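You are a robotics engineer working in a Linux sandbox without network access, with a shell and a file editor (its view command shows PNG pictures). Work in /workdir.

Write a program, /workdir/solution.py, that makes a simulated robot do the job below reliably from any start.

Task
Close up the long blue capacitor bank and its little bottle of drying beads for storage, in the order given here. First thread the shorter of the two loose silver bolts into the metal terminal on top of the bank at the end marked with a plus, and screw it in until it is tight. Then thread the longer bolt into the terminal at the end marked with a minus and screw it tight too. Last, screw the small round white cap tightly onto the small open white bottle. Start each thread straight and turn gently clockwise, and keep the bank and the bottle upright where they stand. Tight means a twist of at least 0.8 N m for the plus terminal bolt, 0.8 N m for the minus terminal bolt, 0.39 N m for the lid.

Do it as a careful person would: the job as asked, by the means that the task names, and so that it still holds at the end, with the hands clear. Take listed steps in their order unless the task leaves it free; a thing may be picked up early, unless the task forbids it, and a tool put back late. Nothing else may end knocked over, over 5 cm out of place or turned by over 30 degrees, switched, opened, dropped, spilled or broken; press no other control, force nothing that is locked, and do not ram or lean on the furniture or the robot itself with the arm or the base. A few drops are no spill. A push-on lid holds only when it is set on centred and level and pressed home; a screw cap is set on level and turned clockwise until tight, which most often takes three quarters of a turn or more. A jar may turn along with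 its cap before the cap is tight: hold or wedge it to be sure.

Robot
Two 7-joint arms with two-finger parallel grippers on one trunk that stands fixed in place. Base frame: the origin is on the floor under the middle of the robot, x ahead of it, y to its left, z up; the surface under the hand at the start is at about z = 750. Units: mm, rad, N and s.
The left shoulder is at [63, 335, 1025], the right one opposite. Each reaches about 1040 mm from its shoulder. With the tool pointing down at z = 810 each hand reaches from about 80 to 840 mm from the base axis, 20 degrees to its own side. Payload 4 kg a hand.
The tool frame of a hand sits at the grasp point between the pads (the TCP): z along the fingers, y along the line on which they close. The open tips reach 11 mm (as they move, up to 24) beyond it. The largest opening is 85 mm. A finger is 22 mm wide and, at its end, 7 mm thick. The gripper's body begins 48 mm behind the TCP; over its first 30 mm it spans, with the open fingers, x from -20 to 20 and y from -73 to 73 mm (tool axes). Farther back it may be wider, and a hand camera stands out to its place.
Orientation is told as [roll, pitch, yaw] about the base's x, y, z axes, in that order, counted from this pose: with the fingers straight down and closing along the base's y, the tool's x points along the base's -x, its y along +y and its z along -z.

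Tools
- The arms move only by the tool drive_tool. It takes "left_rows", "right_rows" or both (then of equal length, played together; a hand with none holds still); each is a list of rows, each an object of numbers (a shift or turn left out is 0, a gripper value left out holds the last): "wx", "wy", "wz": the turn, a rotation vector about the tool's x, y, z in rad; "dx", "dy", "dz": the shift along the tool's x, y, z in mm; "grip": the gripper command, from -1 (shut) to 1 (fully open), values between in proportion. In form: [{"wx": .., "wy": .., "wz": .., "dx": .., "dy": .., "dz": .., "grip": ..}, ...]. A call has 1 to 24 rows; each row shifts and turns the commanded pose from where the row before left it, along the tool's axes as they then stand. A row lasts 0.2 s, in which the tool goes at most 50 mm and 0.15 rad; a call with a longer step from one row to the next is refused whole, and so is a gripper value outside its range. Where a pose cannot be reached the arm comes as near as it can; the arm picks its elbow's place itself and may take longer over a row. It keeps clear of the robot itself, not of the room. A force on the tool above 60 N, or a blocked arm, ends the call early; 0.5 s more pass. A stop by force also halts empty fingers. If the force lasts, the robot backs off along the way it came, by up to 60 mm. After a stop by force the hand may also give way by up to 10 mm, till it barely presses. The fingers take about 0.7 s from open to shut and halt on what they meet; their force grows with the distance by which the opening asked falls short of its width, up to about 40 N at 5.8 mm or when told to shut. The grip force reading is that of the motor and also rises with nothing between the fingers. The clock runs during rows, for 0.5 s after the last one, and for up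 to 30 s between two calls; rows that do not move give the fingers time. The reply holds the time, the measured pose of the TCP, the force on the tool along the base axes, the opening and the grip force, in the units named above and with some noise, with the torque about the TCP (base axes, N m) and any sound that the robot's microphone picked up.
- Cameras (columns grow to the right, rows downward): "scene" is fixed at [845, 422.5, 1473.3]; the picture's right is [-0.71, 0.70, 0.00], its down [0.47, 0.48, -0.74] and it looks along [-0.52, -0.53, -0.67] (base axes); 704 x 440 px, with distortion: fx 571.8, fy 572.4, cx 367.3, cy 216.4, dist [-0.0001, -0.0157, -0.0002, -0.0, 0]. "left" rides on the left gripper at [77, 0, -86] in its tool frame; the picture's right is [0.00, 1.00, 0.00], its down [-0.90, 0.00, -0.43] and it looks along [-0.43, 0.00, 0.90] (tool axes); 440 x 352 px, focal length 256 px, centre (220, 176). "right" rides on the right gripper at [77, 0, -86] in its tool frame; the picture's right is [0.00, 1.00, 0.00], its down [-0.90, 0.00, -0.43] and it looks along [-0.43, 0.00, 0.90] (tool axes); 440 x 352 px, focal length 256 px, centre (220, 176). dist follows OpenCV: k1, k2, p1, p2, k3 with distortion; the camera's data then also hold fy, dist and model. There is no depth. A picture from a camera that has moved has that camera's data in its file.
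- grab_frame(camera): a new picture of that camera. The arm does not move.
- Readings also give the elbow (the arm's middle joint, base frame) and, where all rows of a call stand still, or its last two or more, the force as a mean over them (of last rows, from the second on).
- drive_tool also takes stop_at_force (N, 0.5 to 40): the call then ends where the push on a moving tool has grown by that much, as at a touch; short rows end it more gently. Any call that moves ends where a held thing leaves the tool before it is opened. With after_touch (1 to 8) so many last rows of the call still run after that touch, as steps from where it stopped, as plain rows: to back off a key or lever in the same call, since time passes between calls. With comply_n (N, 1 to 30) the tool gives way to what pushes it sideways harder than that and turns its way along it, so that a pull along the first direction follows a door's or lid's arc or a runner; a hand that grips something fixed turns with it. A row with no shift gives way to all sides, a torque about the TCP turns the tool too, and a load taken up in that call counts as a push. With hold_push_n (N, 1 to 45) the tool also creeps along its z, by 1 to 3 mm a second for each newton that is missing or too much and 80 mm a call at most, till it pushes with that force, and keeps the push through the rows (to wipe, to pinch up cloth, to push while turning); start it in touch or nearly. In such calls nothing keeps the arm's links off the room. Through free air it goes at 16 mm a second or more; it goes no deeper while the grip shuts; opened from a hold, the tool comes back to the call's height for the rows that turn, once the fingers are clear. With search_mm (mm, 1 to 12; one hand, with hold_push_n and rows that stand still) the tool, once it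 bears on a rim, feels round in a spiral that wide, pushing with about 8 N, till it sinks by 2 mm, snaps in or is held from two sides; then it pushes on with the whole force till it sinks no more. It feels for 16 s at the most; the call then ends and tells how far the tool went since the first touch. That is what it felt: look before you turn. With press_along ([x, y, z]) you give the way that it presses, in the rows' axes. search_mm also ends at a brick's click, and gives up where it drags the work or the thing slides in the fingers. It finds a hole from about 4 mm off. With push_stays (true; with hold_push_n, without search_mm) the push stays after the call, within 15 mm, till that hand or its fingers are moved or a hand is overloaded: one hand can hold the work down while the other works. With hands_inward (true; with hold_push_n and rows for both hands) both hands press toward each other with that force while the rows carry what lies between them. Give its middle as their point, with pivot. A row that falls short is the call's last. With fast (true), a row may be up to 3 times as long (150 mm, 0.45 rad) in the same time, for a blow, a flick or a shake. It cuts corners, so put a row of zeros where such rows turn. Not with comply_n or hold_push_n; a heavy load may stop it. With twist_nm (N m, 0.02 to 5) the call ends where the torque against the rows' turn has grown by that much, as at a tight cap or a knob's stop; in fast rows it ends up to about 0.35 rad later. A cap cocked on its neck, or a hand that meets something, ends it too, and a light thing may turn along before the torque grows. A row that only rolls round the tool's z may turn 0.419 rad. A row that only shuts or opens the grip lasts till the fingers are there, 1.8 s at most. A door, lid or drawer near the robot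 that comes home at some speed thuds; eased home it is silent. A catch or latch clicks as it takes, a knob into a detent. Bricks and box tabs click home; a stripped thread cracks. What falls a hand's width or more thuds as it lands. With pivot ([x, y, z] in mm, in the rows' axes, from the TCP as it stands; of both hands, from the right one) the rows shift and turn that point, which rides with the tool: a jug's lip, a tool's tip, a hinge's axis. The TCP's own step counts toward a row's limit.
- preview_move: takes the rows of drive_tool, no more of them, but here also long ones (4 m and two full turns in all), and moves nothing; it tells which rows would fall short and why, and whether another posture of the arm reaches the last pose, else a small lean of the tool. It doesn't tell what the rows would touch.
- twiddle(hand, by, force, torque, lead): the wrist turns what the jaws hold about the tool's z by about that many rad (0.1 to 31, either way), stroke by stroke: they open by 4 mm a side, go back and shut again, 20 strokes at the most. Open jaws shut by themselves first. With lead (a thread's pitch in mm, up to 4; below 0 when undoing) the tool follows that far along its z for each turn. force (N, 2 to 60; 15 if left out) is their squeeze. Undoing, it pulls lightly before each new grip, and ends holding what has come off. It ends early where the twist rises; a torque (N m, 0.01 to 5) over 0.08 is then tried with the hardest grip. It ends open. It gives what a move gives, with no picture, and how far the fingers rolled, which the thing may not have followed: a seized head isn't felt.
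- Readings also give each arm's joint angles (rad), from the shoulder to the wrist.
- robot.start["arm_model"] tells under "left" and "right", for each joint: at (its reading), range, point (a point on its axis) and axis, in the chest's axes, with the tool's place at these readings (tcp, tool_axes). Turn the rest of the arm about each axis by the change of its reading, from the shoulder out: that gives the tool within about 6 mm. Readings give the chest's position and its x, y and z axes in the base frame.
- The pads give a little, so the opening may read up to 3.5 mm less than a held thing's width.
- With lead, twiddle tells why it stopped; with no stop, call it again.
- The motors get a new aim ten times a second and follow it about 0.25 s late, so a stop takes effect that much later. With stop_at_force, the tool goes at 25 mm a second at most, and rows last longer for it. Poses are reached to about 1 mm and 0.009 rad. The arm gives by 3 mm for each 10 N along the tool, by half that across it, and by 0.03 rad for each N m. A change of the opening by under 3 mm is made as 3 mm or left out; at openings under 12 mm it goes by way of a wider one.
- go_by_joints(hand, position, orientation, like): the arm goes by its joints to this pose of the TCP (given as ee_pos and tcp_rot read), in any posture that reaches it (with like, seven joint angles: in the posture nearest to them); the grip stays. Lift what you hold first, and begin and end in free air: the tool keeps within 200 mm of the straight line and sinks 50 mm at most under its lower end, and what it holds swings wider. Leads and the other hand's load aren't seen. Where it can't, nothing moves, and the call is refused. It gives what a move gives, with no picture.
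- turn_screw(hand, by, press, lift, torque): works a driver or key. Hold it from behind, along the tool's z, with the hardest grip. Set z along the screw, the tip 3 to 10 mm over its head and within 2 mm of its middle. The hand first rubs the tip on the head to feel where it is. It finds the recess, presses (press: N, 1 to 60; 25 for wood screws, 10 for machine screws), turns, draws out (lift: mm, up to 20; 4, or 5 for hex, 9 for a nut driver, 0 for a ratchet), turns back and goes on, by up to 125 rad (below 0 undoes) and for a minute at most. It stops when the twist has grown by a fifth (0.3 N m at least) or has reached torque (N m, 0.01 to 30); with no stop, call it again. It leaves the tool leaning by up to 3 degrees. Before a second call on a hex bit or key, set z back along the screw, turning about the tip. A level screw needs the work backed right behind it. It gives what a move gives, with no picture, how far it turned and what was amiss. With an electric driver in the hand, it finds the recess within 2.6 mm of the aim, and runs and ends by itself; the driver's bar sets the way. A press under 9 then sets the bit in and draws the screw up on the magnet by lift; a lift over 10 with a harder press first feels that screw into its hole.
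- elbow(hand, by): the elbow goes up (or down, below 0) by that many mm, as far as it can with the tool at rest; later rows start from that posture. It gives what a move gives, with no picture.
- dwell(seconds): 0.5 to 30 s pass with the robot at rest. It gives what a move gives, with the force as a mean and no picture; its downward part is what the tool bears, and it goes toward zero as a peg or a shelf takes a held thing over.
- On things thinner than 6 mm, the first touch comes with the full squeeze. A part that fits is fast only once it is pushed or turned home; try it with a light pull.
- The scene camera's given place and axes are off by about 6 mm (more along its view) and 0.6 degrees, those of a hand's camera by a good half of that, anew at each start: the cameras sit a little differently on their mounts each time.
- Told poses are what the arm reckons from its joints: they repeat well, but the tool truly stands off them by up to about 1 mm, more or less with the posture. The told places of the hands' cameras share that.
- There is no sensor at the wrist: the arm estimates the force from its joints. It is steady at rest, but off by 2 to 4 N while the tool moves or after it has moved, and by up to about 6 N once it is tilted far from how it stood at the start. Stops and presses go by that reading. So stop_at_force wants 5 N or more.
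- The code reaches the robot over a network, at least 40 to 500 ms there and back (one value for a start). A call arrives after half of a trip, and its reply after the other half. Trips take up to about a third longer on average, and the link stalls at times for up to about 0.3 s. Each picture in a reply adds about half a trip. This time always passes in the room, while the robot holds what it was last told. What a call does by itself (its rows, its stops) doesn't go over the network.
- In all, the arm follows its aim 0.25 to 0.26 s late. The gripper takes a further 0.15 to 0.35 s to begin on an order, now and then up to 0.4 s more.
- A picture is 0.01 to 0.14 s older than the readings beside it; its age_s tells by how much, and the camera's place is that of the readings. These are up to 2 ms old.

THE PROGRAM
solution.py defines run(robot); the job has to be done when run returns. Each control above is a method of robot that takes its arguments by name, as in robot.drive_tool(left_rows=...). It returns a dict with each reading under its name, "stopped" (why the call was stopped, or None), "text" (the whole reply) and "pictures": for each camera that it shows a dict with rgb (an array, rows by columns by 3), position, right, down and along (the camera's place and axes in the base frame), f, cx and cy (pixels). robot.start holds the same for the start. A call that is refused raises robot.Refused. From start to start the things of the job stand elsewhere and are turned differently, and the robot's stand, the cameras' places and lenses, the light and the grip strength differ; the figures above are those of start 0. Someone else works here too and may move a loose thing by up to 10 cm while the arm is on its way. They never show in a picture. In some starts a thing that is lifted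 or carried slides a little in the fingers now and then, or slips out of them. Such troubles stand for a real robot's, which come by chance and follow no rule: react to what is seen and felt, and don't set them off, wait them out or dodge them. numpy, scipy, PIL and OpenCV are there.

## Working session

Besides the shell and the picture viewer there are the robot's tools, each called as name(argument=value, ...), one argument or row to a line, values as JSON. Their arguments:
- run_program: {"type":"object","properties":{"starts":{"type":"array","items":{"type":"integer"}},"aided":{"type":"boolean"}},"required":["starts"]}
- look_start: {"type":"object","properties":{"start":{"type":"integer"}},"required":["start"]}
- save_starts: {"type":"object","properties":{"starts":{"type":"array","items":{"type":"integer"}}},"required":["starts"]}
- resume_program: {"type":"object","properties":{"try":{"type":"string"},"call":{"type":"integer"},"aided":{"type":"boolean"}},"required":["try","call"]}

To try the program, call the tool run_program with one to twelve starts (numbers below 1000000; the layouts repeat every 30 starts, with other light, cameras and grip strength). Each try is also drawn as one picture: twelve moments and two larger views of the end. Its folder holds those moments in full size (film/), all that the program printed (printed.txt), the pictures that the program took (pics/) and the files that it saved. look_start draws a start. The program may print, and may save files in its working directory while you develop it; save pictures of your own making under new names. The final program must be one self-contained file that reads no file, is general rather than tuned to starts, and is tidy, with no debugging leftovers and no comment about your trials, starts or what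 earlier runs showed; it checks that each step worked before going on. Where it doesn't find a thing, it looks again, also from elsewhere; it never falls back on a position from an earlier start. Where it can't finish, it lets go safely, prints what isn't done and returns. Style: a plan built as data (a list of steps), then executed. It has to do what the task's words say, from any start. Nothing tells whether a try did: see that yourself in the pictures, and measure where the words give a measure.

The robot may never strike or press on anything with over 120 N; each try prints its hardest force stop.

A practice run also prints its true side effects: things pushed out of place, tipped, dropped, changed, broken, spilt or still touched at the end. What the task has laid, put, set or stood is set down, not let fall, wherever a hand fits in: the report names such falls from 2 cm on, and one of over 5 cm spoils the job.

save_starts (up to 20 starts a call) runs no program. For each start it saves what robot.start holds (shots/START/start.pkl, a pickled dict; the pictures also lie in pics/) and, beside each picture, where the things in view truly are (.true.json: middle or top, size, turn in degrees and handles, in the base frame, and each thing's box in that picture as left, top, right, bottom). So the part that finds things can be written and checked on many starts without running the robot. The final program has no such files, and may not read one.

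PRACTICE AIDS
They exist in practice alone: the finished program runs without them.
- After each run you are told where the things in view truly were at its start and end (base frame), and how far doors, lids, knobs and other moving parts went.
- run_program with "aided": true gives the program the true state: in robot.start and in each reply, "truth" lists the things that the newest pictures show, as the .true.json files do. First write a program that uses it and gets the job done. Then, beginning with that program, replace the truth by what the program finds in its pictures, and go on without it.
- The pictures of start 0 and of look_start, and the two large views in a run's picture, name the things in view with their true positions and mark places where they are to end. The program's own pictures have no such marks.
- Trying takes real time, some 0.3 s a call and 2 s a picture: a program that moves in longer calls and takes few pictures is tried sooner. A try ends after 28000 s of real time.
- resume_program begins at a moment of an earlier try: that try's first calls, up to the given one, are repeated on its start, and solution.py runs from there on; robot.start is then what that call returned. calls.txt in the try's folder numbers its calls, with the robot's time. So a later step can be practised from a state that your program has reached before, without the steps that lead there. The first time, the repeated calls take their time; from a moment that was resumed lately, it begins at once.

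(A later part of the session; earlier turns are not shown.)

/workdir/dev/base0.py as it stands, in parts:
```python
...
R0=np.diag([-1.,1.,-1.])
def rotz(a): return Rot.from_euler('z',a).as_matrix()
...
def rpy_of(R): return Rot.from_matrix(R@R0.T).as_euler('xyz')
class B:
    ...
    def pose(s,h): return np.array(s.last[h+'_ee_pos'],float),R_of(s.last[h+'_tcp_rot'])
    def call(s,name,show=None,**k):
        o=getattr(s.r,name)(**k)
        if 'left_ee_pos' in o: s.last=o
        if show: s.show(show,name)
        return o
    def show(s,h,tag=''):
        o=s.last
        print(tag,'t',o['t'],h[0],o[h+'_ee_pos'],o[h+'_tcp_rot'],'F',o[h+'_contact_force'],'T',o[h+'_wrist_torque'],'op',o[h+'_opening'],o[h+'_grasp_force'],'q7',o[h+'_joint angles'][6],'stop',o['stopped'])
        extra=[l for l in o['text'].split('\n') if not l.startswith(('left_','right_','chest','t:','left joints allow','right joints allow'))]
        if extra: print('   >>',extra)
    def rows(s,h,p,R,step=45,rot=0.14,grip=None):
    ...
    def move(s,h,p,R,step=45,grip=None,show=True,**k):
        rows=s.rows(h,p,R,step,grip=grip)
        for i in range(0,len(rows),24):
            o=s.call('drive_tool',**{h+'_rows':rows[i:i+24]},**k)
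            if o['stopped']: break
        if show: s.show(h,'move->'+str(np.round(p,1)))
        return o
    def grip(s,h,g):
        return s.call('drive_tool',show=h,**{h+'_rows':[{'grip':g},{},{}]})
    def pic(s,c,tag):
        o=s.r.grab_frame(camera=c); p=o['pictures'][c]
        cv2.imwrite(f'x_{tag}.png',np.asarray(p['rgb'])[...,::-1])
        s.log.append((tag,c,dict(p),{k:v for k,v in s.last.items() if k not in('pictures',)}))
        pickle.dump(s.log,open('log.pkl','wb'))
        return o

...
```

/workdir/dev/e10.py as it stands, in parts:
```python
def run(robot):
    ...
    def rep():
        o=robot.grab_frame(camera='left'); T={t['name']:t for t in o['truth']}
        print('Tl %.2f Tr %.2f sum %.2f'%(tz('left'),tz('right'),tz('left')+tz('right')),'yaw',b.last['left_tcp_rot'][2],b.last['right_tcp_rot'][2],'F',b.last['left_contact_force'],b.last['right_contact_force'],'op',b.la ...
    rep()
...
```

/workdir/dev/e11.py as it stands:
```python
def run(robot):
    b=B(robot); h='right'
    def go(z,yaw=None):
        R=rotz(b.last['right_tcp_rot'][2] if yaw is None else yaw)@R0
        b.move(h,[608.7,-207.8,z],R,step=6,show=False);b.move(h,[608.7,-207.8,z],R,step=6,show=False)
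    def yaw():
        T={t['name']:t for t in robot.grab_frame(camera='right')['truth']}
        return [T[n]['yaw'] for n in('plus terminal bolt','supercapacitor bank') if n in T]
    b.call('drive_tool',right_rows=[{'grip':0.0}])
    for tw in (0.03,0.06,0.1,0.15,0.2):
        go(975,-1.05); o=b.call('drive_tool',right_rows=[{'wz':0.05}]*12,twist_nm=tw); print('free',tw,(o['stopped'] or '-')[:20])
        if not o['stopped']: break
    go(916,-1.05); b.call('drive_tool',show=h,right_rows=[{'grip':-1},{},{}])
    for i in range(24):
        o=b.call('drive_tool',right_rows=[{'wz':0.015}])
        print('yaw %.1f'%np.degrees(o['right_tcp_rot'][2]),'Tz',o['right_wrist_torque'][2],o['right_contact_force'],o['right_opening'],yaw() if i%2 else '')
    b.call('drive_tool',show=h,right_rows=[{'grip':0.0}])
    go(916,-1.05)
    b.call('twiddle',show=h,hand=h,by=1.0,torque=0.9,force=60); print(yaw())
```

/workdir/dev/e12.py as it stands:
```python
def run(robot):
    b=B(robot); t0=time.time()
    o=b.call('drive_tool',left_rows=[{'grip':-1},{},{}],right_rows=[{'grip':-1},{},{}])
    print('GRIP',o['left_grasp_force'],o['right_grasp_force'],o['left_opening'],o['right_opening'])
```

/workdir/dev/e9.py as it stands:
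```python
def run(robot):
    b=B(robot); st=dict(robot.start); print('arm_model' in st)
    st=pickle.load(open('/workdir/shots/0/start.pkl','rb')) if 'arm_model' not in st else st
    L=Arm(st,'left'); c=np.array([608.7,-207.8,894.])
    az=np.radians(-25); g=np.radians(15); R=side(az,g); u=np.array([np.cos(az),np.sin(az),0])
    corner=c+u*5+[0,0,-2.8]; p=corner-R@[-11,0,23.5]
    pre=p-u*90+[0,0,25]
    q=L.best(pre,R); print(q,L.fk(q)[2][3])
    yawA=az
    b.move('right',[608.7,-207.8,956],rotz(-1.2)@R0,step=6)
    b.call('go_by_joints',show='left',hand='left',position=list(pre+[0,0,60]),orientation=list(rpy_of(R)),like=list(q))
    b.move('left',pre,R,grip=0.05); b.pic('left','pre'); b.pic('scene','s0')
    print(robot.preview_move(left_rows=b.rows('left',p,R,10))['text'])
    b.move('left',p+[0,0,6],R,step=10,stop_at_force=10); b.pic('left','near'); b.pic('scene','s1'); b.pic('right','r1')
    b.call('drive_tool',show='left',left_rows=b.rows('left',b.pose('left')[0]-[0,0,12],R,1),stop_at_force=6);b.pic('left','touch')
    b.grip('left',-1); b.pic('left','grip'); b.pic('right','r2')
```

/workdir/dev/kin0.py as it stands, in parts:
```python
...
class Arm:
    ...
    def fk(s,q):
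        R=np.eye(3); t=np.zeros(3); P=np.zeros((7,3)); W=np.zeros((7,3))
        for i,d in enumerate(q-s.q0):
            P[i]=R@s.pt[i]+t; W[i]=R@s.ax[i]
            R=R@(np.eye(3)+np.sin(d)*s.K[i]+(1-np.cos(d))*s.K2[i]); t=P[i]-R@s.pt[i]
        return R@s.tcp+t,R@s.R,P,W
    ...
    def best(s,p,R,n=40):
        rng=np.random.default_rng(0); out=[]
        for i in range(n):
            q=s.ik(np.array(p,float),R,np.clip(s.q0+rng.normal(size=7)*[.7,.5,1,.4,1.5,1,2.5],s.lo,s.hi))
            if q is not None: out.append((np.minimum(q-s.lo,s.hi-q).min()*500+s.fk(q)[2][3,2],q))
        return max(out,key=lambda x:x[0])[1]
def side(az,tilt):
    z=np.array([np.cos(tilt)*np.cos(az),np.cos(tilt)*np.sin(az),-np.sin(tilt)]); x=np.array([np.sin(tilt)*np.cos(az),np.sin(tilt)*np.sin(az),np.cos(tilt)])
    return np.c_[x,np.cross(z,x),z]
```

run_program(
  starts=[0,1,2,3,4,5,6,7,8,9],
  aided=true,
)

```text
start 0: the program ran to its end; ended at 43 s after 28 calls; force stops 0; side effects: none; picture: runs/015_start0/film.png
truly, at the start (base frame, mm): supercapacitor bank middle [569.0, -50.0, 821.0], turned 104.0 degrees; silica gel bottle middle [533.0, 185.0, 782.0], turned 148.0 degrees; plus terminal bolt middle [380.0, -130.0, 776.0], turned 90.0 degrees; plus terminal nut middle [380.0, -130.0, 765.0], turned to 90.0 degrees (shut 0.0, open 7862.0); plus terminal washer middle [380.0, -130.0, 758.0], slid to -0.2 (shut 0.0, open 27.0); minus terminal bolt middle [380.0, 30.0, 784.0], turned 90.0 degrees; minus terminal nut middle [380.0, 30.0, 765.0], turned to 90.0 degrees (shut 0.0, open 12470.0); minus terminal washer middle [380.0, 30.0, 758.0], slid to -0.2 (shut 0.0, open 43.0); lid middle [370.0, 170.0, 756.0], turned 90.0 degrees
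truly, at the end (base frame, mm): supercapacitor bank middle [569.0, -50.0, 821.0], turned 104.0 degrees; silica gel bottle middle [533.0, 185.0, 782.0], turned 148.0 degrees; lid middle [370.0, 170.0, 756.0], turned 90.0 degrees; minus terminal bolt middle [380.0, 30.0, 784.0], turned 90.0 degrees; minus terminal nut middle [380.0, 30.0, 765.0], turned to 90.0 degrees (shut 0.0, open 12470.0); minus spring washer middle [380.0, 30.0, 761.0], slid to 0.3 (shut 0.0, open 44.0); minus terminal washer middle [380.0, 30.0, 758.0], slid to -0.2 (shut 0.0, open 43.0); insulating tape middle [620.0, 200.0, 759.0], turned 90.0 degrees; plus terminal bolt middle [380.0, -130.0, 776.0], turned 90.0 degrees; plus terminal nut middle [380.0, -130.0, 765.0], turned to 90.0 degrees (shut 0.0, open 7862.0); plus terminal washer middle [380.0, -130.0, 758.0], slid to -0.2 (shut 0.0, open 27.0); steel parts dish middle [650.0, 395.0, 771.0], turned 90.0 degrees; nine-volt battery middle [730.0, 165.0, 774.0], turned 100.0 degrees
truly, parts that move: plus terminal nut turns from 0 (shut) to 7862 (open) degrees: 90 at the start, 90 to 90 on the way, 90 at the end; plus terminal washer slides from 0 (shut) to 27 (open) mm: -0.2 at the start, -0.2 to -0.2 on the way, -0.2 at the end; minus terminal nut turns from 0 (shut) to 12470 (open) degrees: 90 at the start, 90 to 90 on the way, 90 at the end; minus terminal washer slides from 0 (shut) to 43 (open) mm: -0.2 at the start, -0.2 to -0.2 on the way, -0.2 at the end; multimeter hold button slides from 0 (shut) to 2 (open) mm: -0 at the start, -0 to -0 on the way, -0 at the end; black probe-end clip lever turns from 0 (shut) to 38 (open) degrees: 3.1 at the start, 3.1 to 3.1 on the way, 3.1 at the end; multimeter range dial turns from 0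 (shut) to 180 (open) degrees: 54 at the start, 54 to 54 on the way, 54 at the end; minus spring washer slides from 0 (shut) to 44 (open) mm: 0.3 at the start, 0.3 to 0.3 on the way, 0.3 at the end
GRIP [(39.9, 30.4), 32.1, (39.7, 30.4), 31.8]

start 1: the program ran to its end; ended at 47 s after 28 calls; force stops 0; side effects: none; picture: runs/015_start1/film.png
truly, at the start (base frame, mm): supercapacitor bank middle [457.0, -52.0, 821.0], turned 93.0 degrees; silica gel bottle middle [455.0, 327.0, 782.0], turned 66.0 degrees; plus terminal bolt middle [380.0, -130.0, 776.0], turned 90.0 degrees; minus terminal bolt middle [380.0, 30.0, 784.0], turned 90.0 degrees; lid middle [370.0, 170.0, 756.0], turned 90.0 degrees; plus terminal nut middle [380.0, -130.0, 765.0], turned to 90.0 degrees (shut 0.0, open 7862.0); plus terminal washer middle [380.0, -130.0, 758.0], slid to -0.2 (shut 0.0, open 27.0); minus terminal nut middle [380.0, 30.0, 765.0], turned to 90.0 degrees (shut 0.0, open 12470.0); steel parts dish middle [650.0, 395.0, 771.0], turned 90.0 degrees; minus terminal washer middle [380.0, 30.0, 758.0], slid to -0.2 (shut 0.0, open 43.0); insulating tape middle [620.0, 200.0, 759.0], turned 90.0 degrees
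truly, at the end (base frame, mm): supercapacitor bank middle [457.0, -52.0, 821.0], turned 93.0 degrees; silica gel bottle middle [455.0, 327.0, 782.0], turned 66.0 degrees; lid middle [370.0, 172.0, 756.0], turned 90.0 degrees; minus terminal bolt middle [380.0, 30.0, 784.0], turned 90.0 degrees; minus terminal nut middle [380.0, 30.0, 765.0], turned to 90.0 degrees (shut 0.0, open 12470.0); minus spring washer middle [380.0, 30.0, 761.0], slid to 0.3 (shut 0.0, open 44.0); minus terminal washer middle [380.0, 30.0, 758.0], slid to -0.2 (shut 0.0, open 43.0); insulating tape middle [620.0, 200.0, 759.0], turned 90.0 degrees; plus terminal bolt middle [380.0, -130.0, 776.0], turned 90.0 degrees; plus terminal nut middle [380.0, -130.0, 765.0], turned to 90.0 degrees (shut 0.0, open 7862.0); plus terminal washer middle [380.0, -130.0, 758.0], slid to -0.2 (shut 0.0, open 27.0); nine-volt battery middle [718.0, 215.0, 774.0], turned 75.0 degrees; steel parts dish middle [650.0, 395.0, 771.0], turned 90.0 degrees; nine-volt battery middle [730.0, 165.0, 774.0], turned 100.0 degrees; round battery middle [715.0, 290.0, 757.0], turned 78.0 degrees
truly, parts that move: plus terminal nut turns from 0 (shut) to 7862 (open) degrees: 90 at the start, 90 to 90 on the way, 90 at the end; plus terminal washer slides from 0 (shut) to 27 (open) mm: -0.2 at the start, -0.2 to -0.2 on the way, -0.2 at the end; minus terminal nut turns from 0 (shut) to 12470 (open) degrees: 90 at the start, 90 to 90 on the way, 90 at the end; minus terminal washer slides from 0 (shut) to 43 (open) mm: -0.2 at the start, -0.2 to -0.2 on the way, -0.2 at the end; black probe-end clip lever turns from 0 (shut) to 38 (open) degrees: 3.1 at the start, 3.1 to 3.1 on the way, 3.1 at the end; multimeter range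 dial turns from 0 (shut) to 180 (open) degrees: 54 at the start, 54 to 54 on the way, 54 at the end; minus spring washer slides from 0 (shut) to 44 (open) mm: 0.3 at the start, 0.3 to 0.3 on the way, 0.3 at the end
GRIP [(38.6, 30.4), 22.6, (38.9, 30.4), 30.3]

start 2: the program ran to its end; ended at 47 s after 28 calls; force stops 0; side effects: none; picture: runs/015_start2/film.png
truly, at the start (base frame, mm): supercapacitor bank middle [536.0, -39.0, 821.0], turned -104.0 degrees; silica gel bottle middle [547.0, 227.0, 782.0], turned -113.0 degrees; plus terminal bolt middle [430.0, -130.0, 776.0], turned 90.0 degrees; plus terminal washer middle [430.0, -130.0, 758.0], slid to -0.2 (shut 0.0, open 27.0); minus terminal bolt middle [430.0, 30.0, 784.0], turned 90.0 degrees; lid middle [420.0, 170.0, 756.0], turned 90.0 degrees; minus terminal nut middle [430.0, 30.0, 765.0], turned to 90.0 degrees (shut 0.0, open 12470.0); minus terminal washer middle [430.0, 30.0, 758.0], slid to -0.2 (shut 0.0, open 43.0); insulating tape middle [670.0, 200.0, 759.0], turned 90.0 degrees; steel parts dish middle [700.0, 395.0, 771.0], turned 90.0 degrees; nine-volt battery middle [768.0, 215.0, 774.0], turned 75.0 degrees; round battery middle [765.0, 290.0, 757.0], turned 78.0 degrees
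truly, at the end (base frame, mm): supercapacitor bank middle [536.0, -39.0, 821.0], turned -104.0 degrees; silica gel bottle middle [547.0, 227.0, 782.0], turned -113.0 degrees; lid middle [420.0, 170.0, 756.0], turned 90.0 degrees; minus terminal bolt middle [430.0, 30.0, 784.0], turned 90.0 degrees; minus terminal nut middle [430.0, 30.0, 765.0], turned to 90.0 degrees (shut 0.0, open 12470.0); minus spring washer middle [430.0, 30.0, 761.0], slid to 0.3 (shut 0.0, open 44.0); minus terminal washer middle [430.0, 30.0, 758.0], slid to -0.2 (shut 0.0, open 43.0); insulating tape middle [670.0, 200.0, 759.0], turned 90.0 degrees; plus terminal washer middle [430.0, -130.0, 758.0], slid to -0.2 (shut 0.0, open 27.0); nine-volt battery middle [780.0, 165.0, 774.0], turned 100.0 degrees; steel parts dish middle [700.0, 395.0, 771.0], turned 90.0 degrees; round battery middle [765.0, 290.0, 757.0], turned 78.0 degrees
truly, parts that move: plus terminal washer slides from 0 (shut) to 27 (open) mm: -0.2 at the start, -0.2 to -0.2 on the way, -0.2 at the end; minus terminal nut turns from 0 (shut) to 12470 (open) degrees: 90 at the start, 90 to 90 on the way, 90 at the end; minus terminal washer slides from 0 (shut) to 43 (open) mm: -0.2 at the start, -0.2 to -0.2 on the way, -0.2 at the end; plus terminal nut turns from 0 (shut) to 7862 (open) degrees: 90 at the start, 90 to 90 on the way, 90 at the end; minus spring washer slides from 0 (shut) to 44 (open) mm: 0.3 at the start, 0.3 to 0.3 on the way, 0.3 at the end
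GRIP [(33.6, 30.4), 27.1, (34.2, 30.4), 18.6]

start 3: the program ran to its end; ended at 45 s after 28 calls; force stops 0; side effects: none; picture: runs/015_start3/film.png
truly, at the start (base frame, mm): supercapacitor bank middle [652.0, -119.0, 821.0], turned 76.0 degrees; silica gel bottle middle [504.0, 385.0, 782.0], turned 168.0 degrees; plus terminal bolt middle [430.0, -180.0, 776.0], turned 90.0 degrees; minus terminal bolt middle [430.0, -20.0, 784.0], turned 90.0 degrees; plus terminal nut middle [430.0, -180.0, 765.0], turned to 90.0 degrees (shut 0.0, open 7862.0); plus terminal washer middle [430.0, -180.0, 758.0], slid to -0.2 (shut 0.0, open 27.0); minus terminal nut middle [430.0, -20.0, 765.0], turned to 90.0 degrees (shut 0.0, open 12470.0); minus terminal washer middle [430.0, -20.0, 758.0], slid to -0.2 (shut 0.0, open 43.0); lid middle [420.0, 120.0, 756.0], turned 90.0 degrees
truly, at the end (base frame, mm): supercapacitor bank middle [652.0, -119.0, 821.0], turned 76.0 degrees; silica gel bottle middle [504.0, 385.0, 782.0], turned 168.0 degrees; lid middle [420.0, 121.0, 756.0], turned 90.0 degrees; minus terminal bolt middle [430.0, -20.0, 784.0], turned 90.0 degrees; minus terminal nut middle [430.0, -20.0, 765.0], turned to 90.0 degrees (shut 0.0, open 12470.0); minus spring washer middle [430.0, -20.0, 761.0], slid to 0.3 (shut 0.0, open 44.0); minus terminal washer middle [430.0, -20.0, 758.0], slid to -0.2 (shut 0.0, open 43.0); insulating tape middle [670.0, 150.0, 759.0], turned 90.0 degrees; plus terminal bolt middle [430.0, -180.0, 776.0], turned 90.0 degrees; plus terminal nut middle [430.0, -180.0, 765.0], turned to 90.0 degrees (shut 0.0, open 7862.0); plus terminal washer middle [430.0, -180.0, 758.0], slid to -0.2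 (shut 0.0, open 27.0); nine-volt battery middle [768.0, 165.0, 774.0], turned 75.0 degrees; nine-volt battery middle [780.0, 115.0, 774.0], turned 100.0 degrees; steel parts dish middle [700.0, 345.0, 771.0], turned 90.0 degrees; round battery middle [765.0, 240.0, 757.0], turned 78.0 degrees
truly, parts that move: plus terminal nut turns from 0 (shut) to 7862 (open) degrees: 90 at the start, 90 to 90 on the way, 90 at the end; plus terminal washer slides from 0 (shut) to 27 (open) mm: -0.2 at the start, -0.2 to -0.2 on the way, -0.2 at the end; minus terminal nut turns from 0 (shut) to 12470 (open) degrees: 90 at the start, 90 to 90 on the way, 90 at the end; minus terminal washer slides from 0 (shut) to 43 (open) mm: -0.2 at the start, -0.2 to -0.2 on the way, -0.2 at the end; minus spring washer slides from 0 (shut) to 44 (open) mm: 0.3 at the start, 0.3 to 0.3 on the way, 0.3 at the end
GRIP [(33.5, 30.4), 25.3, (33.9, 30.4), 19.3]

start 4: the program ran to its end; ended at 46 s after 28 calls; force stops 0; side effects: none; picture: runs/015_start4/film.png
truly, at the start (base frame, mm): supercapacitor bank middle [546.0, -119.0, 821.0], turned -111.0 degrees; silica gel bottle middle [299.0, 257.0, 782.0], turned -110.0 degrees; lid middle [370.0, 120.0, 756.0], turned 90.0 degrees; insulating tape middle [620.0, 150.0, 759.0], turned 90.0 degrees; steel parts dish middle [650.0, 345.0, 771.0], turned 90.0 degrees; minus terminal bolt middle [380.0, -20.0, 784.0], turned 90.0 degrees; plus terminal bolt middle [380.0, -180.0, 776.0], turned 90.0 degrees; round battery middle [715.0, 241.0, 757.0], turned 78.0 degrees; nine-volt battery middle [718.0, 165.0, 774.0], turned 75.0 degrees; plus terminal nut middle [380.0, -180.0, 765.0], turned to 90.0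 degrees (shut 0.0, open 7862.0); plus terminal washer middle [380.0, -180.0, 758.0], slid to -0.2 (shut 0.0, open 27.0); minus terminal nut middle [380.0, -20.0, 765.0], turned to 90.0 degrees (shut 0.0, open 12470.0); minus terminal washer middle [380.0, -20.0, 758.0], slid to -0.2 (shut 0.0, open 43.0); round battery middle [750.0, 241.0, 757.0], turned 98.0 degrees; nine-volt battery middle [730.0, 115.0, 774.0], turned 100.0 degrees; pen pot middle [595.0, 570.0, 799.0], turned 90.0 degrees
truly, at the end (base frame, mm): supercapacitor bank middle [546.0, -119.0, 821.0], turned -111.0 degrees; silica gel bottle middle [299.0, 257.0, 782.0], turned -110.0 degrees; lid middle [370.0, 118.0, 756.0], turned 90.0 degrees; minus terminal bolt middle [380.0, -20.0, 784.0], turned 90.0 degrees; minus terminal nut middle [380.0, -20.0, 765.0], turned to 90.0 degrees (shut 0.0, open 12470.0); minus spring washer middle [380.0, -20.0, 761.0], slid to 0.3 (shut 0.0, open 44.0); minus terminal washer middle [380.0, -20.0, 758.0], slid to -0.2 (shut 0.0, open 43.0); insulating tape middle [620.0, 150.0, 759.0], turned 90.0 degrees; plus terminal bolt middle [380.0, -180.0, 776.0], turned 90.0 degrees; plus terminal nut middle [380.0, -180.0, 765.0], turned to 90.0 degrees (shut 0.0, open 7862.0); plus terminal washer middle [380.0, -180.0, 758.0], slid to -0.2 (shut 0.0, open 27.0); nine-volt battery middle [718.0, 165.0, 774.0], turned 75.0 degrees; steel parts dish middle [650.0, 345.0, 771.0], turned 90.0 degrees; nine-volt battery middle [730.0, 115.0, 774.0], turned 100.0 degrees; pen pot middle [595.0, 570.0, 799.0], turned 90.0 degrees; round battery middle [715.0, 241.0, 757.0], turned 78.0 degrees
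truly, parts that move: plus terminal nut turns from 0 (shut) to 7862 (open) degrees: 90 at the start, 90 to 90 on the way, 90 at the end; plus terminal washer slides from 0 (shut) to 27 (open) mm: -0.2 at the start, -0.2 to -0.2 on the way, -0.2 at the end; minus terminal nut turns from 0 (shut) to 12470 (open) degrees: 90 at the start, 90 to 90 on the way, 90 at the end; minus terminal washer slides from 0 (shut) to 43 (open) mm: -0.2 at the start, -0.2 to -0.2 on the way, -0.2 at the end; multimeter range dial turns from 0 (shut) to 180 (open) degrees: 54 at the start, 54 to 54 on the way, 54 at the end; minus spring washer slides from 0 (shut) to 44 (open) mm: 0.3 at the start, 0.3 to 0.3 on the way, 0.3 at the end
GRIP [(41.0, 30.4), 32.8, (41.1, 30.4), 31.3]

start 5: the program ran to its end; ended at 46 s after 28 calls; force stops 0; side effects: none; picture: runs/015_start5/film.png
truly, at the start (base frame, mm): supercapacitor bank middle [453.0, -117.0, 821.0], turned -112.0 degrees; silica gel bottle middle [259.0, 183.0, 782.0], turned -91.0 degrees; minus terminal bolt middle [330.0, -20.0, 784.0], turned 90.0 degrees; plus terminal bolt middle [330.0, -180.0, 776.0], turned 90.0 degrees; minus terminal nut middle [330.0, -20.0, 765.0], turned to 90.0 degrees (shut 0.0, open 12470.0); plus terminal washer middle [330.0, -180.0, 758.0], slid to -0.2 (shut 0.0, open 27.0); lid middle [320.0, 120.0, 756.0], turned 90.0 degrees; minus terminal washer middle [330.0, -20.0, 758.0], slid to -0.2 (shut 0.0, open 43.0); insulating tape middle [570.0, 150.0, 759.0], turned 90.0 degrees; steel parts dish middle [600.0, 345.0, 771.0], turned 90.0 degrees
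truly, at the end (base frame, mm): supercapacitor bank middle [453.0, -117.0, 821.0], turned -112.0 degrees; silica gel bottle middle [259.0, 183.0, 782.0], turned -91.0 degrees; lid middle [320.0, 119.0, 756.0], turned 91.0 degrees; minus terminal bolt middle [330.0, -20.0, 784.0], turned 90.0 degrees; minus terminal nut middle [330.0, -20.0, 765.0], turned to 90.0 degrees (shut 0.0, open 12470.0); minus spring washer middle [330.0, -20.0, 761.0], slid to 0.3 (shut 0.0, open 44.0); minus terminal washer middle [330.0, -20.0, 758.0], slid to -0.2 (shut 0.0, open 43.0); insulating tape middle [570.0, 150.0, 759.0], turned 90.0 degrees; plus terminal washer middle [330.0, -180.0, 758.0], slid to -0.2 (shut 0.0, open 27.0); steel parts dish middle [600.0, 345.0, 771.0], turned 90.0 degrees; pen pot middle [545.0, 570.0, 799.0], turned 90.0 degrees; nine-volt battery middle [668.0, 165.0, 774.0], turned 75.0 degrees; nine-volt battery middle [680.0, 115.0, 774.0], turned 100.0 degrees; round battery middle [665.0, 240.0, 757.0], turned 78.0 degrees
truly, parts that move: minus terminal nut turns from 0 (shut) to 12470 (open) degrees: 90 at the start, 90 to 90 on the way, 90 at the end; plus terminal washer slides from 0 (shut) to 27 (open) mm: -0.2 at the start, -0.2 to -0.2 on the way, -0.2 at the end; minus terminal washer slides from 0 (shut) to 43 (open) mm: -0.2 at the start, -0.2 to -0.2 on the way, -0.2 at the end; multimeter range dial turns from 0 (shut) to 180 (open) degrees: 54 at the start, 54 to 54 on the way, 54 at the end; black probe-end clip lever turns from 0 (shut) to 38 (open) degrees: 3.1 at the start, 3.1 to 3.1 on the way, 3.1 at the end; plus terminal nut turns from 0 (shut) to 7862 (open) degrees: 90 at the start, 90 to 90 on the way, 90 at the end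; minus spring washer slides from 0 (shut) to 44 (open) mm: 0.3 at the start, 0.3 to 0.3 on the way, 0.3 at the end
GRIP [(31.7, 30.3), 23.4, (31.3, 30.3), 17.6]

start 6: the program ran to its end; ended at 42 s after 28 calls; force stops 0; side effects: none; picture: runs/015_start6/film.png
truly, at the start (base frame, mm): supercapacitor bank middle [590.0, -131.0, 821.0], turned -111.0 degrees; silica gel bottle middle [373.0, 249.0, 782.0], turned 65.0 degrees; plus terminal bolt middle [380.0, -180.0, 776.0], turned 90.0 degrees; lid middle [370.0, 120.0, 756.0], turned 90.0 degrees; steel parts dish middle [650.0, 345.0, 771.0], turned 90.0 degrees; insulating tape middle [620.0, 150.0, 759.0], turned 90.0 degrees; plus terminal nut middle [380.0, -180.0, 765.0], turned to 90.0 degrees (shut 0.0, open 7862.0); plus terminal washer middle [380.0, -180.0, 758.0], slid to -0.2 (shut 0.0, open 27.0); minus terminal bolt middle [380.0, -20.0, 784.0], turned 90.0 degrees; round battery middle [715.0, 241.0, 757.0], turned 78.0 degrees; nine-volt battery middle [718.0, 165.0, 774.0], turned 75.0 degrees; minus terminal nut middle [380.0, -20.0, 765.0], turned to 90.0 degrees (shut 0.0, open 12470.0); minus terminal washer middle [380.0, -20.0, 758.0], slid to -0.2 (shut 0.0, open 43.0); round battery middle [750.0, 241.0, 757.0], turned 98.0 degrees; pen pot middle [595.0, 570.0, 799.0], turned 90.0 degrees; nine-volt battery middle [730.0, 115.0, 774.0], turned 100.0 degrees
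truly, at the end (base frame, mm): supercapacitor bank middle [590.0, -131.0, 821.0], turned -111.0 degrees; silica gel bottle middle [373.0, 249.0, 782.0], turned 65.0 degrees; lid middle [370.0, 119.0, 756.0], turned 90.0 degrees; minus terminal bolt middle [380.0, -20.0, 784.0], turned 90.0 degrees; minus terminal nut middle [380.0, -20.0, 765.0], turned to 90.0 degrees (shut 0.0, open 12470.0); minus spring washer middle [380.0, -20.0, 761.0], slid to 0.3 (shut 0.0, open 44.0); minus terminal washer middle [380.0, -20.0, 758.0], slid to -0.2 (shut 0.0, open 43.0); insulating tape middle [620.0, 150.0, 759.0], turned 90.0 degrees; plus terminal bolt middle [380.0, -180.0, 776.0], turned 90.0 degrees; plus terminal nut middle [380.0, -180.0, 765.0], turned to 90.0 degrees (shut 0.0, open 7862.0); plus terminal washer middle [380.0, -180.0, 758.0], slid to -0.2 (shut 0.0, open 27.0); nine-volt battery middle [718.0, 165.0, 774.0], turned 75.0 degrees; steel parts dish middle [650.0, 345.0, 771.0], turned 90.0 degrees; nine-volt battery middle [730.0, 115.0, 774.0], turned 100.0 degrees; pen pot middle [595.0, 570.0, 799.0], turned 90.0 degrees; round battery middle [715.0, 241.0, 757.0], turned 78.0 degrees
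truly, parts that move: plus terminal nut turns from 0 (shut) to 7862 (open) degrees: 90 at the start, 90 to 90 on the way, 90 at the end; plus terminal washer slides from 0 (shut) to 27 (open) mm: -0.2 at the start, -0.2 to -0.2 on the way, -0.2 at the end; minus terminal nut turns from 0 (shut) to 12470 (open) degrees: 90 at the start, 90 to 90 on the way, 90 at the end; minus terminal washer slides from 0 (shut) to 43 (open) mm: -0.2 at the start, -0.2 to -0.2 on the way, -0.2 at the end; multimeter range dial turns from 0 (shut) to 180 (open) degrees: 54 at the start, 54 to 54 on the way, 54 at the end; minus spring washer slides from 0 (shut) to 44 (open) mm: 0.3 at the start, 0.3 to 0.3 on the way, 0.3 at the end
GRIP [(31.4, 30.4), 24.3, (30.7, 30.4), 25.0]

start 7: the program ran to its end; ended at 52 s after 28 calls; force stops 0; side effects: none; picture: runs/015_start7/film.png
truly, at the start (base frame, mm): supercapacitor bank middle [513.0, -166.0, 821.0], turned -176.0 degrees; silica gel bottle middle [303.0, 324.0, 782.0], turned 157.0 degrees; plus terminal bolt middle [380.0, -230.0, 776.0], turned 90.0 degrees; minus terminal bolt middle [380.0, -70.0, 784.0], turned 90.0 degrees; plus terminal nut middle [380.0, -230.0, 765.0], turned to 90.0 degrees (shut 0.0, open 7862.0); steel parts dish middle [650.0, 295.0, 771.0], turned 90.0 degrees; plus terminal washer middle [380.0, -230.0, 758.0], slid to -0.2 (shut 0.0, open 27.0); minus terminal nut middle [380.0, -70.0, 765.0], turned to 90.0 degrees (shut 0.0, open 12470.0); minus terminal washer middle [380.0, -70.0, 758.0], slid to -0.2 (shut 0.0, open 43.0); insulating tape middle [620.0, 100.0, 759.0], turned 90.0 degrees; lid middle [370.0, 70.0, 756.0], turned 90.0 degrees; pen pot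 middle [595.0, 520.0, 799.0], turned 90.0 degrees; round battery middle [715.0, 191.0, 757.0], turned 78.0 degrees; nine-volt battery middle [718.0, 115.0, 774.0], turned 75.0 degrees; round battery middle [750.0, 191.0, 757.0], turned 98.0 degrees; nine-volt battery middle [730.0, 65.0, 774.0], turned 100.0 degrees
truly, at the end (base frame, mm): supercapacitor bank middle [513.0, -166.0, 821.0], turned -176.0 degrees; silica gel bottle middle [303.0, 324.0, 782.0], turned 157.0 degrees; lid middle [370.0, 71.0, 756.0], turned 90.0 degrees; minus terminal bolt middle [380.0, -70.0, 784.0], turned 90.0 degrees; minus terminal nut middle [380.0, -70.0, 765.0], turned to 90.0 degrees (shut 0.0, open 12470.0); minus spring washer middle [380.0, -70.0, 761.0], slid to 0.3 (shut 0.0, open 44.0); minus terminal washer middle [380.0, -70.0, 758.0], slid to -0.2 (shut 0.0, open 43.0); insulating tape middle [620.0, 100.0, 759.0], turned 90.0 degrees; plus terminal bolt middle [380.0, -230.0, 776.0], turned 90.0 degrees; plus terminal nut middle [380.0, -230.0, 765.0], turned to 90.0 degrees (shut 0.0, open 7862.0); plus terminal washer middle [380.0, -230.0, 758.0], slid to -0.2 (shut 0.0, open 27.0); pen pot middle [595.0, 520.0, 799.0], turned 90.0 degrees; nine-volt battery middle [718.0, 115.0, 774.0], turned 75.0 degrees; steel parts dish middle [650.0, 295.0, 771.0], turned 90.0 degrees; nine-volt battery middle [730.0, 65.0, 774.0], turned 100.0 degrees; round battery middle [715.0, 191.0, 757.0], turned 78.0 degrees
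truly, parts that move: plus terminal nut turns from 0 (shut) to 7862 (open) degrees: 90 at the start, 90 to 90 on the way, 90 at the end; plus terminal washer slides from 0 (shut) to 27 (open) mm: -0.2 at the start, -0.2 to -0.2 on the way, -0.2 at the end; minus terminal nut turns from 0 (shut) to 12470 (open) degrees: 90 at the start, 90 to 90 on the way, 90 at the end; minus terminal washer slides from 0 (shut) to 43 (open) mm: -0.2 at the start, -0.2 to -0.2 on the way, -0.2 at the end; multimeter range dial turns from 0 (shut) to 180 (open) degrees: 54 at the start, 54 to 54 on the way, 54 at the end; minus spring washer slides from 0 (shut) to 44 (open) mm: 0.3 at the start, 0.3 to 0.3 on the way, 0.3 at the end
GRIP [(34.1, 30.4), 27.6, (34.0, 30.4), 27.2]

start 8: the program ran to its end; ended at 54 s after 28 calls; force stops 0; side effects: none; picture: runs/015_start8/film.png
truly, at the start (base frame, mm): supercapacitor bank middle [613.0, -96.0, 821.0], turned -76.0 degrees; silica gel bottle middle [513.0, 392.0, 782.0], turned 4.0 degrees; minus terminal bolt middle [430.0, -20.0, 784.0], turned 90.0 degrees; plus terminal bolt middle [430.0, -180.0, 776.0], turned 90.0 degrees; lid middle [420.0, 120.0, 756.0], turned 90.0 degrees; minus terminal nut middle [430.0, -20.0, 765.0], turned to 90.0 degrees (shut 0.0, open 12470.0); minus terminal washer middle [430.0, -20.0, 758.0], slid to -0.2 (shut 0.0, open 43.0); plus terminal nut middle [430.0, -180.0, 765.0], turned to 90.0 degrees (shut 0.0, open 7862.0); plus terminal washer middle [430.0, -180.0, 758.0], slid to -0.2 (shut 0.0, open 27.0)
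truly, at the end (base frame, mm): supercapacitor bank middle [613.0, -96.0, 821.0], turned -76.0 degrees; silica gel bottle middle [513.0, 392.0, 782.0], turned 4.0 degrees; lid middle [420.0, 121.0, 756.0], turned 90.0 degrees; minus terminal bolt middle [430.0, -20.0, 784.0], turned 90.0 degrees; minus terminal nut middle [430.0, -20.0, 765.0], turned to 90.0 degrees (shut 0.0, open 12470.0); minus spring washer middle [430.0, -20.0, 761.0], slid to 0.3 (shut 0.0, open 44.0); minus terminal washer middle [430.0, -20.0, 758.0], slid to -0.2 (shut 0.0, open 43.0); insulating tape middle [670.0, 150.0, 759.0], turned 90.0 degrees; plus terminal bolt middle [430.0, -180.0, 776.0], turned 90.0 degrees; plus terminal nut middle [430.0, -180.0, 765.0], turned to 90.0 degrees (shut 0.0, open 7862.0); plus terminal washer middle [430.0, -180.0, 758.0], slid to -0.2 (shut 0.0, open 27.0); nine-volt battery middle [768.0, 165.0, 774.0], turned 75.0 degrees; nine-volt battery middle [780.0, 115.0, 774.0], turned 100.0 degrees; steel parts dish middle [700.0, 345.0, 771.0], turned 90.0 degrees
truly, parts that move: minus terminal nut turns from 0 (shut) to 12470 (open) degrees: 90 at the start, 90 to 90 on the way, 90 at the end; minus terminal washer slides from 0 (shut) to 43 (open) mm: -0.2 at the start, -0.2 to -0.2 on the way, -0.2 at the end; plus terminal nut turns from 0 (shut) to 7862 (open) degrees: 90 at the start, 90 to 90 on the way, 90 at the end; plus terminal washer slides from 0 (shut) to 27 (open) mm: -0.2 at the start, -0.2 to -0.2 on the way, -0.2 at the end; minus spring washer slides from 0 (shut) to 44 (open) mm: 0.3 at the start, 0.3 to 0.3 on the way, 0.3 at the end
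GRIP [(33.0, 30.3), 26.8, (32.7, 30.3), 23.7]

start 9: the program ran to its end; ended at 42 s after 28 calls; force stops 0; side effects: none; picture: runs/015_start9/film.png
truly, at the start (base frame, mm): supercapacitor bank middle [515.0, -127.0, 821.0], turned 93.0 degrees; silica gel bottle middle [489.0, 160.0, 782.0], turned -80.0 degrees; plus terminal bolt middle [330.0, -180.0, 776.0], turned 90.0 degrees; plus terminal nut middle [330.0, -180.0, 765.0], turned to 90.0 degrees (shut 0.0, open 7862.0); plus terminal washer middle [330.0, -180.0, 758.0], slid to -0.2 (shut 0.0, open 27.0); minus terminal bolt middle [330.0, -20.0, 784.0], turned 90.0 degrees; minus terminal nut middle [330.0, -20.0, 765.0], turned to 90.0 degrees (shut 0.0, open 12470.0); minus terminal washer middle [330.0, -20.0, 758.0], slid to -0.2 (shut 0.0, open 43.0); lid middle [320.0, 120.0, 756.0], turned 90.0 degrees; multimeter middle [740.0, -235.0, 766.0], turned 83.0 degrees; multimeter range dial middle [756.0, -237.0, 784.0], turned to 54.0 degrees (shut 0.0, open 180.0)
truly, at the end (base frame, mm): supercapacitor bank middle [515.0, -127.0, 821.0], turned 93.0 degrees; silica gel bottle middle [489.0, 160.0, 782.0], turned -80.0 degrees; lid middle [320.0, 120.0, 756.0], turned 90.0 degrees; minus terminal bolt middle [330.0, -20.0, 784.0], turned 90.0 degrees; minus terminal nut middle [330.0, -20.0, 765.0], turned to 90.0 degrees (shut 0.0, open 12470.0); minus spring washer middle [330.0, -20.0, 761.0], slid to 0.3 (shut 0.0, open 44.0); minus terminal washer middle [330.0, -20.0, 758.0], slid to -0.2 (shut 0.0, open 43.0); insulating tape middle [570.0, 150.0, 759.0], turned 90.0 degrees; steel parts dish middle [600.0, 345.0, 771.0], turned 90.0 degrees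; nine-volt battery middle [668.0, 165.0, 774.0], turned 75.0 degrees; nine-volt battery middle [680.0, 115.0, 774.0], turned 100.0 degrees
truly, parts that move: plus terminal nut turns from 0 (shut) to 7862 (open) degrees: 90 at the start, 90 to 90 on the way, 90 at the end; plus terminal washer slides from 0 (shut) to 27 (open) mm: -0.2 at the start, -0.2 to -0.2 on the way, -0.2 at the end; minus terminal nut turns from 0 (shut) to 12470 (open) degrees: 90 at the start, 90 to 90 on the way, 90 at the end; minus terminal washer slides from 0 (shut) to 43 (open) mm: -0.2 at the start, -0.2 to -0.2 on the way, -0.2 at the end; multimeter range dial turns from 0 (shut) to 180 (open) degrees: 54 at the start, 54 to 54 on the way, 54 at the end; black probe-end clip lever turns from 0 (shut) to 38 (open) degrees: 3.1 at the start, 3.1 to 3.1 on the way, 3.1 at the end; minus spring washer slides from 0 (shut) to 44 (open) mm: 0.3 at the start, 0.3 to 0.3 on the way, 0.3 at the end
GRIP [(33.1, 30.4), 25.5, (33.1, 30.4), 24.0]
```

```bash
cd /workdir; tail -5 runs/007_start0/calls.txt | cut -c1-200; sed -n 40,46p runs/007_start0/calls.txt | cut -c1-250; cat > dev/e14.py <<'E'
def run(robot):
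    b=B(robot); st=dict(robot.start)
    L=Arm(st,'left'); c=np.array([608.7,-207.8,894.])
    az=np.radians(10); g=np.radians(10); R=side(az,g); u=np.array([np.cos(az),np.sin(az),0])
    corner=c+u*6+[0,0,-2.8]; p=corner-R@[-11,0,23.5]
    pre=p-u*70+[0,0,25]
    q=L.best(pre,R); print(q,L.fk(q)[2][3])
    RA=rotz(az-np.pi/2)@R0
    b.call('drive_tool',right_rows=[{'grip':-0.1}])
    b.move('right',[608.7,-207.8,985],RA,step=10)
    b.call('go_by_joints',show='left',hand='left',position=list(pre+[0,0,60]),orientation=list(rpy_of(R)),like=list(q))
    b.move('left',pre,R,grip=0.0); b.pic('left','pre'); b.pic('scene','s0')
    b.move('left',p+[0,0,6],R,step=10,stop_at_force=10); b.pic('left','near')
    b.call('drive_tool',show='left',left_rows=b.rows('left',b.pose('left')[0]-[0,0,12],R,1),stop_at_force=6)
    b.move('left',b.pose('left')[0]+[0,0,1],R)
    b.grip('left',-1); b.pic('left','grip'); b.pic('right','r2')
    b.move('right',[608.7,-207.8,925],RA,step=4,stop_at_force=6); b.show('left'); b.pic('left','a925')
    b.call('drive_tool',show='right',right_rows=[{'dz':1}]*20,stop_at_force=6); b.show('left');b.pic('left','atouch')
    b.move('right',b.pose('right')[0]+[0,0,1],RA); b.show('left')
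    b.grip('right',-1); b.show('left'); b.pic('left','agrip'); b.pic('right','ragrip'); b.pic('scene','s1')
    def row(h,d):
        p,R=b.pose(h); w=R.T@[0,0,-d]; s=R.T@((rotz(-d)-np.eye(3))@(p-c))
        return dict(zip(['wx','wy','wz','dx','dy','dz'],map(float,[*w,*s])))
    def tz(h): return b.last[h+'_wrist_torque'][2]+np.cross(b.pose(h)[0]-c,b.last[h+'_contact_force'])[2]/1000
    def rep():
        o=robot.grab_frame(camera='right'); T={t['name']:t for t in o['truth']}
        print('Tl %.2f Tr %.2f sum %.2f'%(tz('left'),tz('right'),tz('left')+tz('right')),'yaw',b.last['left_tcp_rot'][2],b.last['right_tcp_rot'][2],'F',b.last['left_contact_force'],b.last['right_contact_force'],'op',b.last['left_opening'],b.last['right_opening'],[(T[n]['yaw'],T[n]['centre']) for n in('plus terminal bolt','supercapacitor bank') if n in T],b.last['stopped'])
    rep()
    for i in range(14):
        b.call('drive_tool',left_rows=[row('left',0.02)]*2,right_rows=[row('right',0.02)]*2); rep()
    b.call('drive_tool',left_rows=[{'grip':-0.1}],right_rows=[{'grip':-0.1}]); rep()
E
cat dev/base0.py dev/kin0.py dev/e14.py > solution.py
```

```text
72 283.9 s drive_tool
73 285.4 s drive_tool
74 286.9 s drive_tool
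75 287.1 s grab_frame
76 288.7 s drive_tool
40 242.7 s drive_tool
41 247.3 s drive_tool
42 248.2 s drive_tool
43 249.7 s drive_tool
44 250.8 s drive_tool
45 251.0 s grab_frame
46 251.3 s grab_frame
```

resume_program(
  try="runs/007_start0",
  call=44,
  aided=true,
)

```text
start 0: the program ran to its end; ended at 316 s after 53 calls; force stops 0; side effects: none; picture: runs/016_start0/film.png
truly, at the start (base frame, mm): supercapacitor bank middle [569.0, -50.0, 821.0], turned 104.0 degrees; silica gel bottle middle [533.0, 185.0, 782.0], turned 148.0 degrees; plus terminal bolt middle [380.0, -130.0, 776.0], turned 90.0 degrees; plus terminal nut middle [380.0, -130.0, 765.0], turned to 90.0 degrees (shut 0.0, open 7862.0); plus terminal washer middle [380.0, -130.0, 758.0], slid to -0.2 (shut 0.0, open 27.0); minus terminal bolt middle [380.0, 30.0, 784.0], turned 90.0 degrees; minus terminal nut middle [380.0, 30.0, 765.0], turned to 90.0 degrees (shut 0.0, open 12470.0); minus terminal washer middle [380.0, 30.0, 758.0], slid to -0.2 (shut 0.0, open 43.0); lid middle [370.0, 170.0, 756.0], turned 90.0 degrees
truly, at the end (base frame, mm): supercapacitor bank middle [571.0, -53.0, 821.0], turned 104.0 degrees; silica gel bottle middle [533.0, 185.0, 782.0], turned 148.0 degrees; plus terminal bolt middle [608.0, -208.0, 911.0], turned 88.0 degrees; plus terminal nut middle [608.0, -208.0, 900.0], turned to 90.0 degrees (shut 0.0, open 7862.0); plus spring washer middle [608.0, -208.0, 896.0], slid to 0.3 (shut 0.0, open 28.0); plus terminal washer middle [608.0, -208.0, 894.0], slid to -0.1 (shut 0.0, open 27.0); multimeter hold button middle [773.0, -207.0, 781.0], slid to -0.0 (shut 0.0, open 2.0); black probe-end clip lever middle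 [758.0, -281.0, 761.0], turned to 3.1 degrees (shut 0.0, open 38.0); black probe-end clip middle [759.0, -278.0, 755.0], turned -101.0 degrees; multimeter middle [789.0, -185.0, 766.0], turned 83.0 degrees; multimeter range dial middle [806.0, -187.0, 784.0], turned to 54.0 degrees (shut 0.0, open 180.0); black test probe middle [728.0, -343.0, 756.0], turned 57.0 degrees; red probe-end clip lever middle [774.0, -333.0, 764.0], turned to 3.4 degrees (shut 0.0, open 38.0); red probe-end clip middle [777.0, -330.0, 758.0], turned -95.0 degrees; red banana plug middle [846.0, -201.0, 783.0], turned 83.0 degrees; black banana plug middle [849.0, -182.0, 783.0], turned 83.0 degrees
truly, parts that move: plus terminal nut turns from 0 (shut) to 7862 (open) degrees: 90 at the start, 90 to 90 on the way, 90 at the end; plus terminal washer slides from 0 (shut) to 27 (open) mm: -0.2 at the start, -0.2 to -0 on the way, -0.1 at the end; minus terminal nut turns from 0 (shut) to 12470 (open) degrees: 90 at the start, 90 to 90 on the way, 90 at the end; minus terminal washer slides from 0 (shut) to 43 (open) mm: -0.2 at the start, -0.2 to -0.2 on the way, -0.2 at the end; plus spring washer slides from 0 (shut) to 28 (open) mm: 0.3 at the start, 0.3 to 0.3 on the way, 0.3 at the end; multimeter hold button slides from 0 (shut) to 2 (open) mm: -0 at the start, -0 to -0 on the way, -0 at the end; black probe-end clip lever turns from 0 (shut) to 38 (open) degrees: 3.1 at the start, 3.1 to 3.1 on the way, 3.1 at the end; multimeter range dial turns from 0 (shut) to 180 (open) degrees: 54 at the start, 54 to 54 on the way, 54 at the end
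08.0, 911.0]), (104.0, [571.0, -54.0, 821.0])] None
Tl 0.39 Tr 0.07 sum 0.46 yaw -2.979 -1.431 F [2.3, -1.8, 2.4] [-3.4, -0.9, -1.9] op 27.6 27.6 [(107.0, [609.0, -208.0, 911.0]), (104.0, [571.0, -54.0, 821.0])] None
Tl 0.41 Tr 0.07 sum 0.48 yaw -3.017 -1.473 F [0.5, -1.8, 3.8] [-2.8, -0.3, -0.6] op 27.6 27.6 [(105.0, [609.0, -208.0, 911.0]), (104.0, [571.0, -54.0, 821.0])] None
Tl 0.18 Tr 0.20 sum 0.38 yaw -3.058 -1.513 F [0.5, -0.6, 2.9] [-2.7, 0.0, -1.2] op 27.6 27.6 [(103.0, [609.0, -208.0, 911.0]), (104.0, [571.0, -54.0, 821.0])] None
Tl 0.69 Tr 0.15 sum 0.84 yaw -3.092 -1.548 F [1.5, -3.9, 4.0] [-0.6, -0.1, -1.5] op 27.6 27.6 [(101.0, [609.0, -208.0, 911.0]), (104.0, [571.0, -54.0, 821.0])] None
Tl 0.37 Tr 0.23 sum 0.60 yaw -3.128 -1.585 F [1.9, -1.6, 3.1] [0.0, -0.9, -1.3] op 27.6 27.6 [(99.0, [609.0, -208.0, 911.0]), (104.0, [571.0, -54.0, 821.0])] None
Tl 0.67 Tr 0.31 sum 0.98 yaw 3.116 -1.626 F [1.8, -3.0, 2.5] [-0.1, -1.1, -1.0] op 27.6 27.6 [(96.0, [609.0, -208.0, 911.0]), (104.0, [571.0, -54.0, 821.0])] None
Tl 0.57 Tr 0.35 sum 0.92 yaw 3.079 -1.663 F [3.5, -2.8, 4.0] [0.5, -0.4, -1.4] op 27.6 27.6 [(94.0, [609.0, -208.0, 911.0]), (104.0, [571.0, -54.0, 821.0])] None
Tl 0.61 Tr 0.47 sum 1.08 yaw 3.037 -1.705 F [3.3, -3.5, 3.1] [0.7, -0.6, -1.6] op 27.6 27.6 [(93.0, [608.0, -208.0, 911.0]), (104.0, [571.0, -54.0, 821.0])] None
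Tl 0.76 Tr 0.54 sum 1.30 yaw 3.01 -1.742 F [2.9, -4.2, 1.4] [-2.4, 0.7, -1.7] op 27.6 27.6 [(91.0, [609.0, -208.0, 911.0]), (104.0, [571.0, -54.0, 821.0])] None
Tl 0.45 Tr 0.55 sum 1.00 yaw 2.964 -1.776 F [-0.6, -2.0, 2.2] [-1.4, -1.4, -1.4] op 27.6 27.6 [(90.0, [608.0, -208.0, 911.0]), (104.0, [571.0, -53.0, 821.0])] None
Tl 0.66 Tr 0.58 sum 1.24 yaw 2.936 -1.817 F [1.3, -3.8, 0.5] [-1.4, -0.7, -1.7] op 27.6 27.6 [(89.0, [608.0, -208.0, 911.0]), (104.0, [571.0, -53.0, 821.0])] None
Tl 0.30 Tr 0.41 sum 0.71 yaw 2.904 -1.862 F [0.9, -2.3, 1.9] [-3.2, -1.3, -1.4] op 26.8 27.6 [(88.0, [608.0, -208.0, 911.0]), (104.0, [571.0, -53.0, 821.0])] None
Tl 0.35 Tr 0.38 sum 0.73 yaw 2.841 -1.904 F [1.1, -1.6, 3.1] [-3.1, -1.4, -1.4] op 26.8 28.0 [(88.0, [608.0, -208.0, 911.0]), (104.0, [571.0, -53.0, 821.0])] None
Tl 0.37 Tr 0.29 sum 0.66 yaw 2.797 -1.949 F [2.6, -3.3, 3.4] [-2.3, 0.1, -0.8] op 26.8 28.0 [(88.0, [608.0, -208.0, 911.0]), (104.0, [571.0, -53.0, 821.0])] None
Tl -0.05 Tr -0.03 sum -0.08 yaw 2.796 -1.96 F [0.5, 0.7, 3.6] [0.9, -0.7, -1.5] op 38.0 38.4 [(88.0, [608.0, -208.0, 911.0]), (104.0, [571.0, -53.0, 821.0])] None
```

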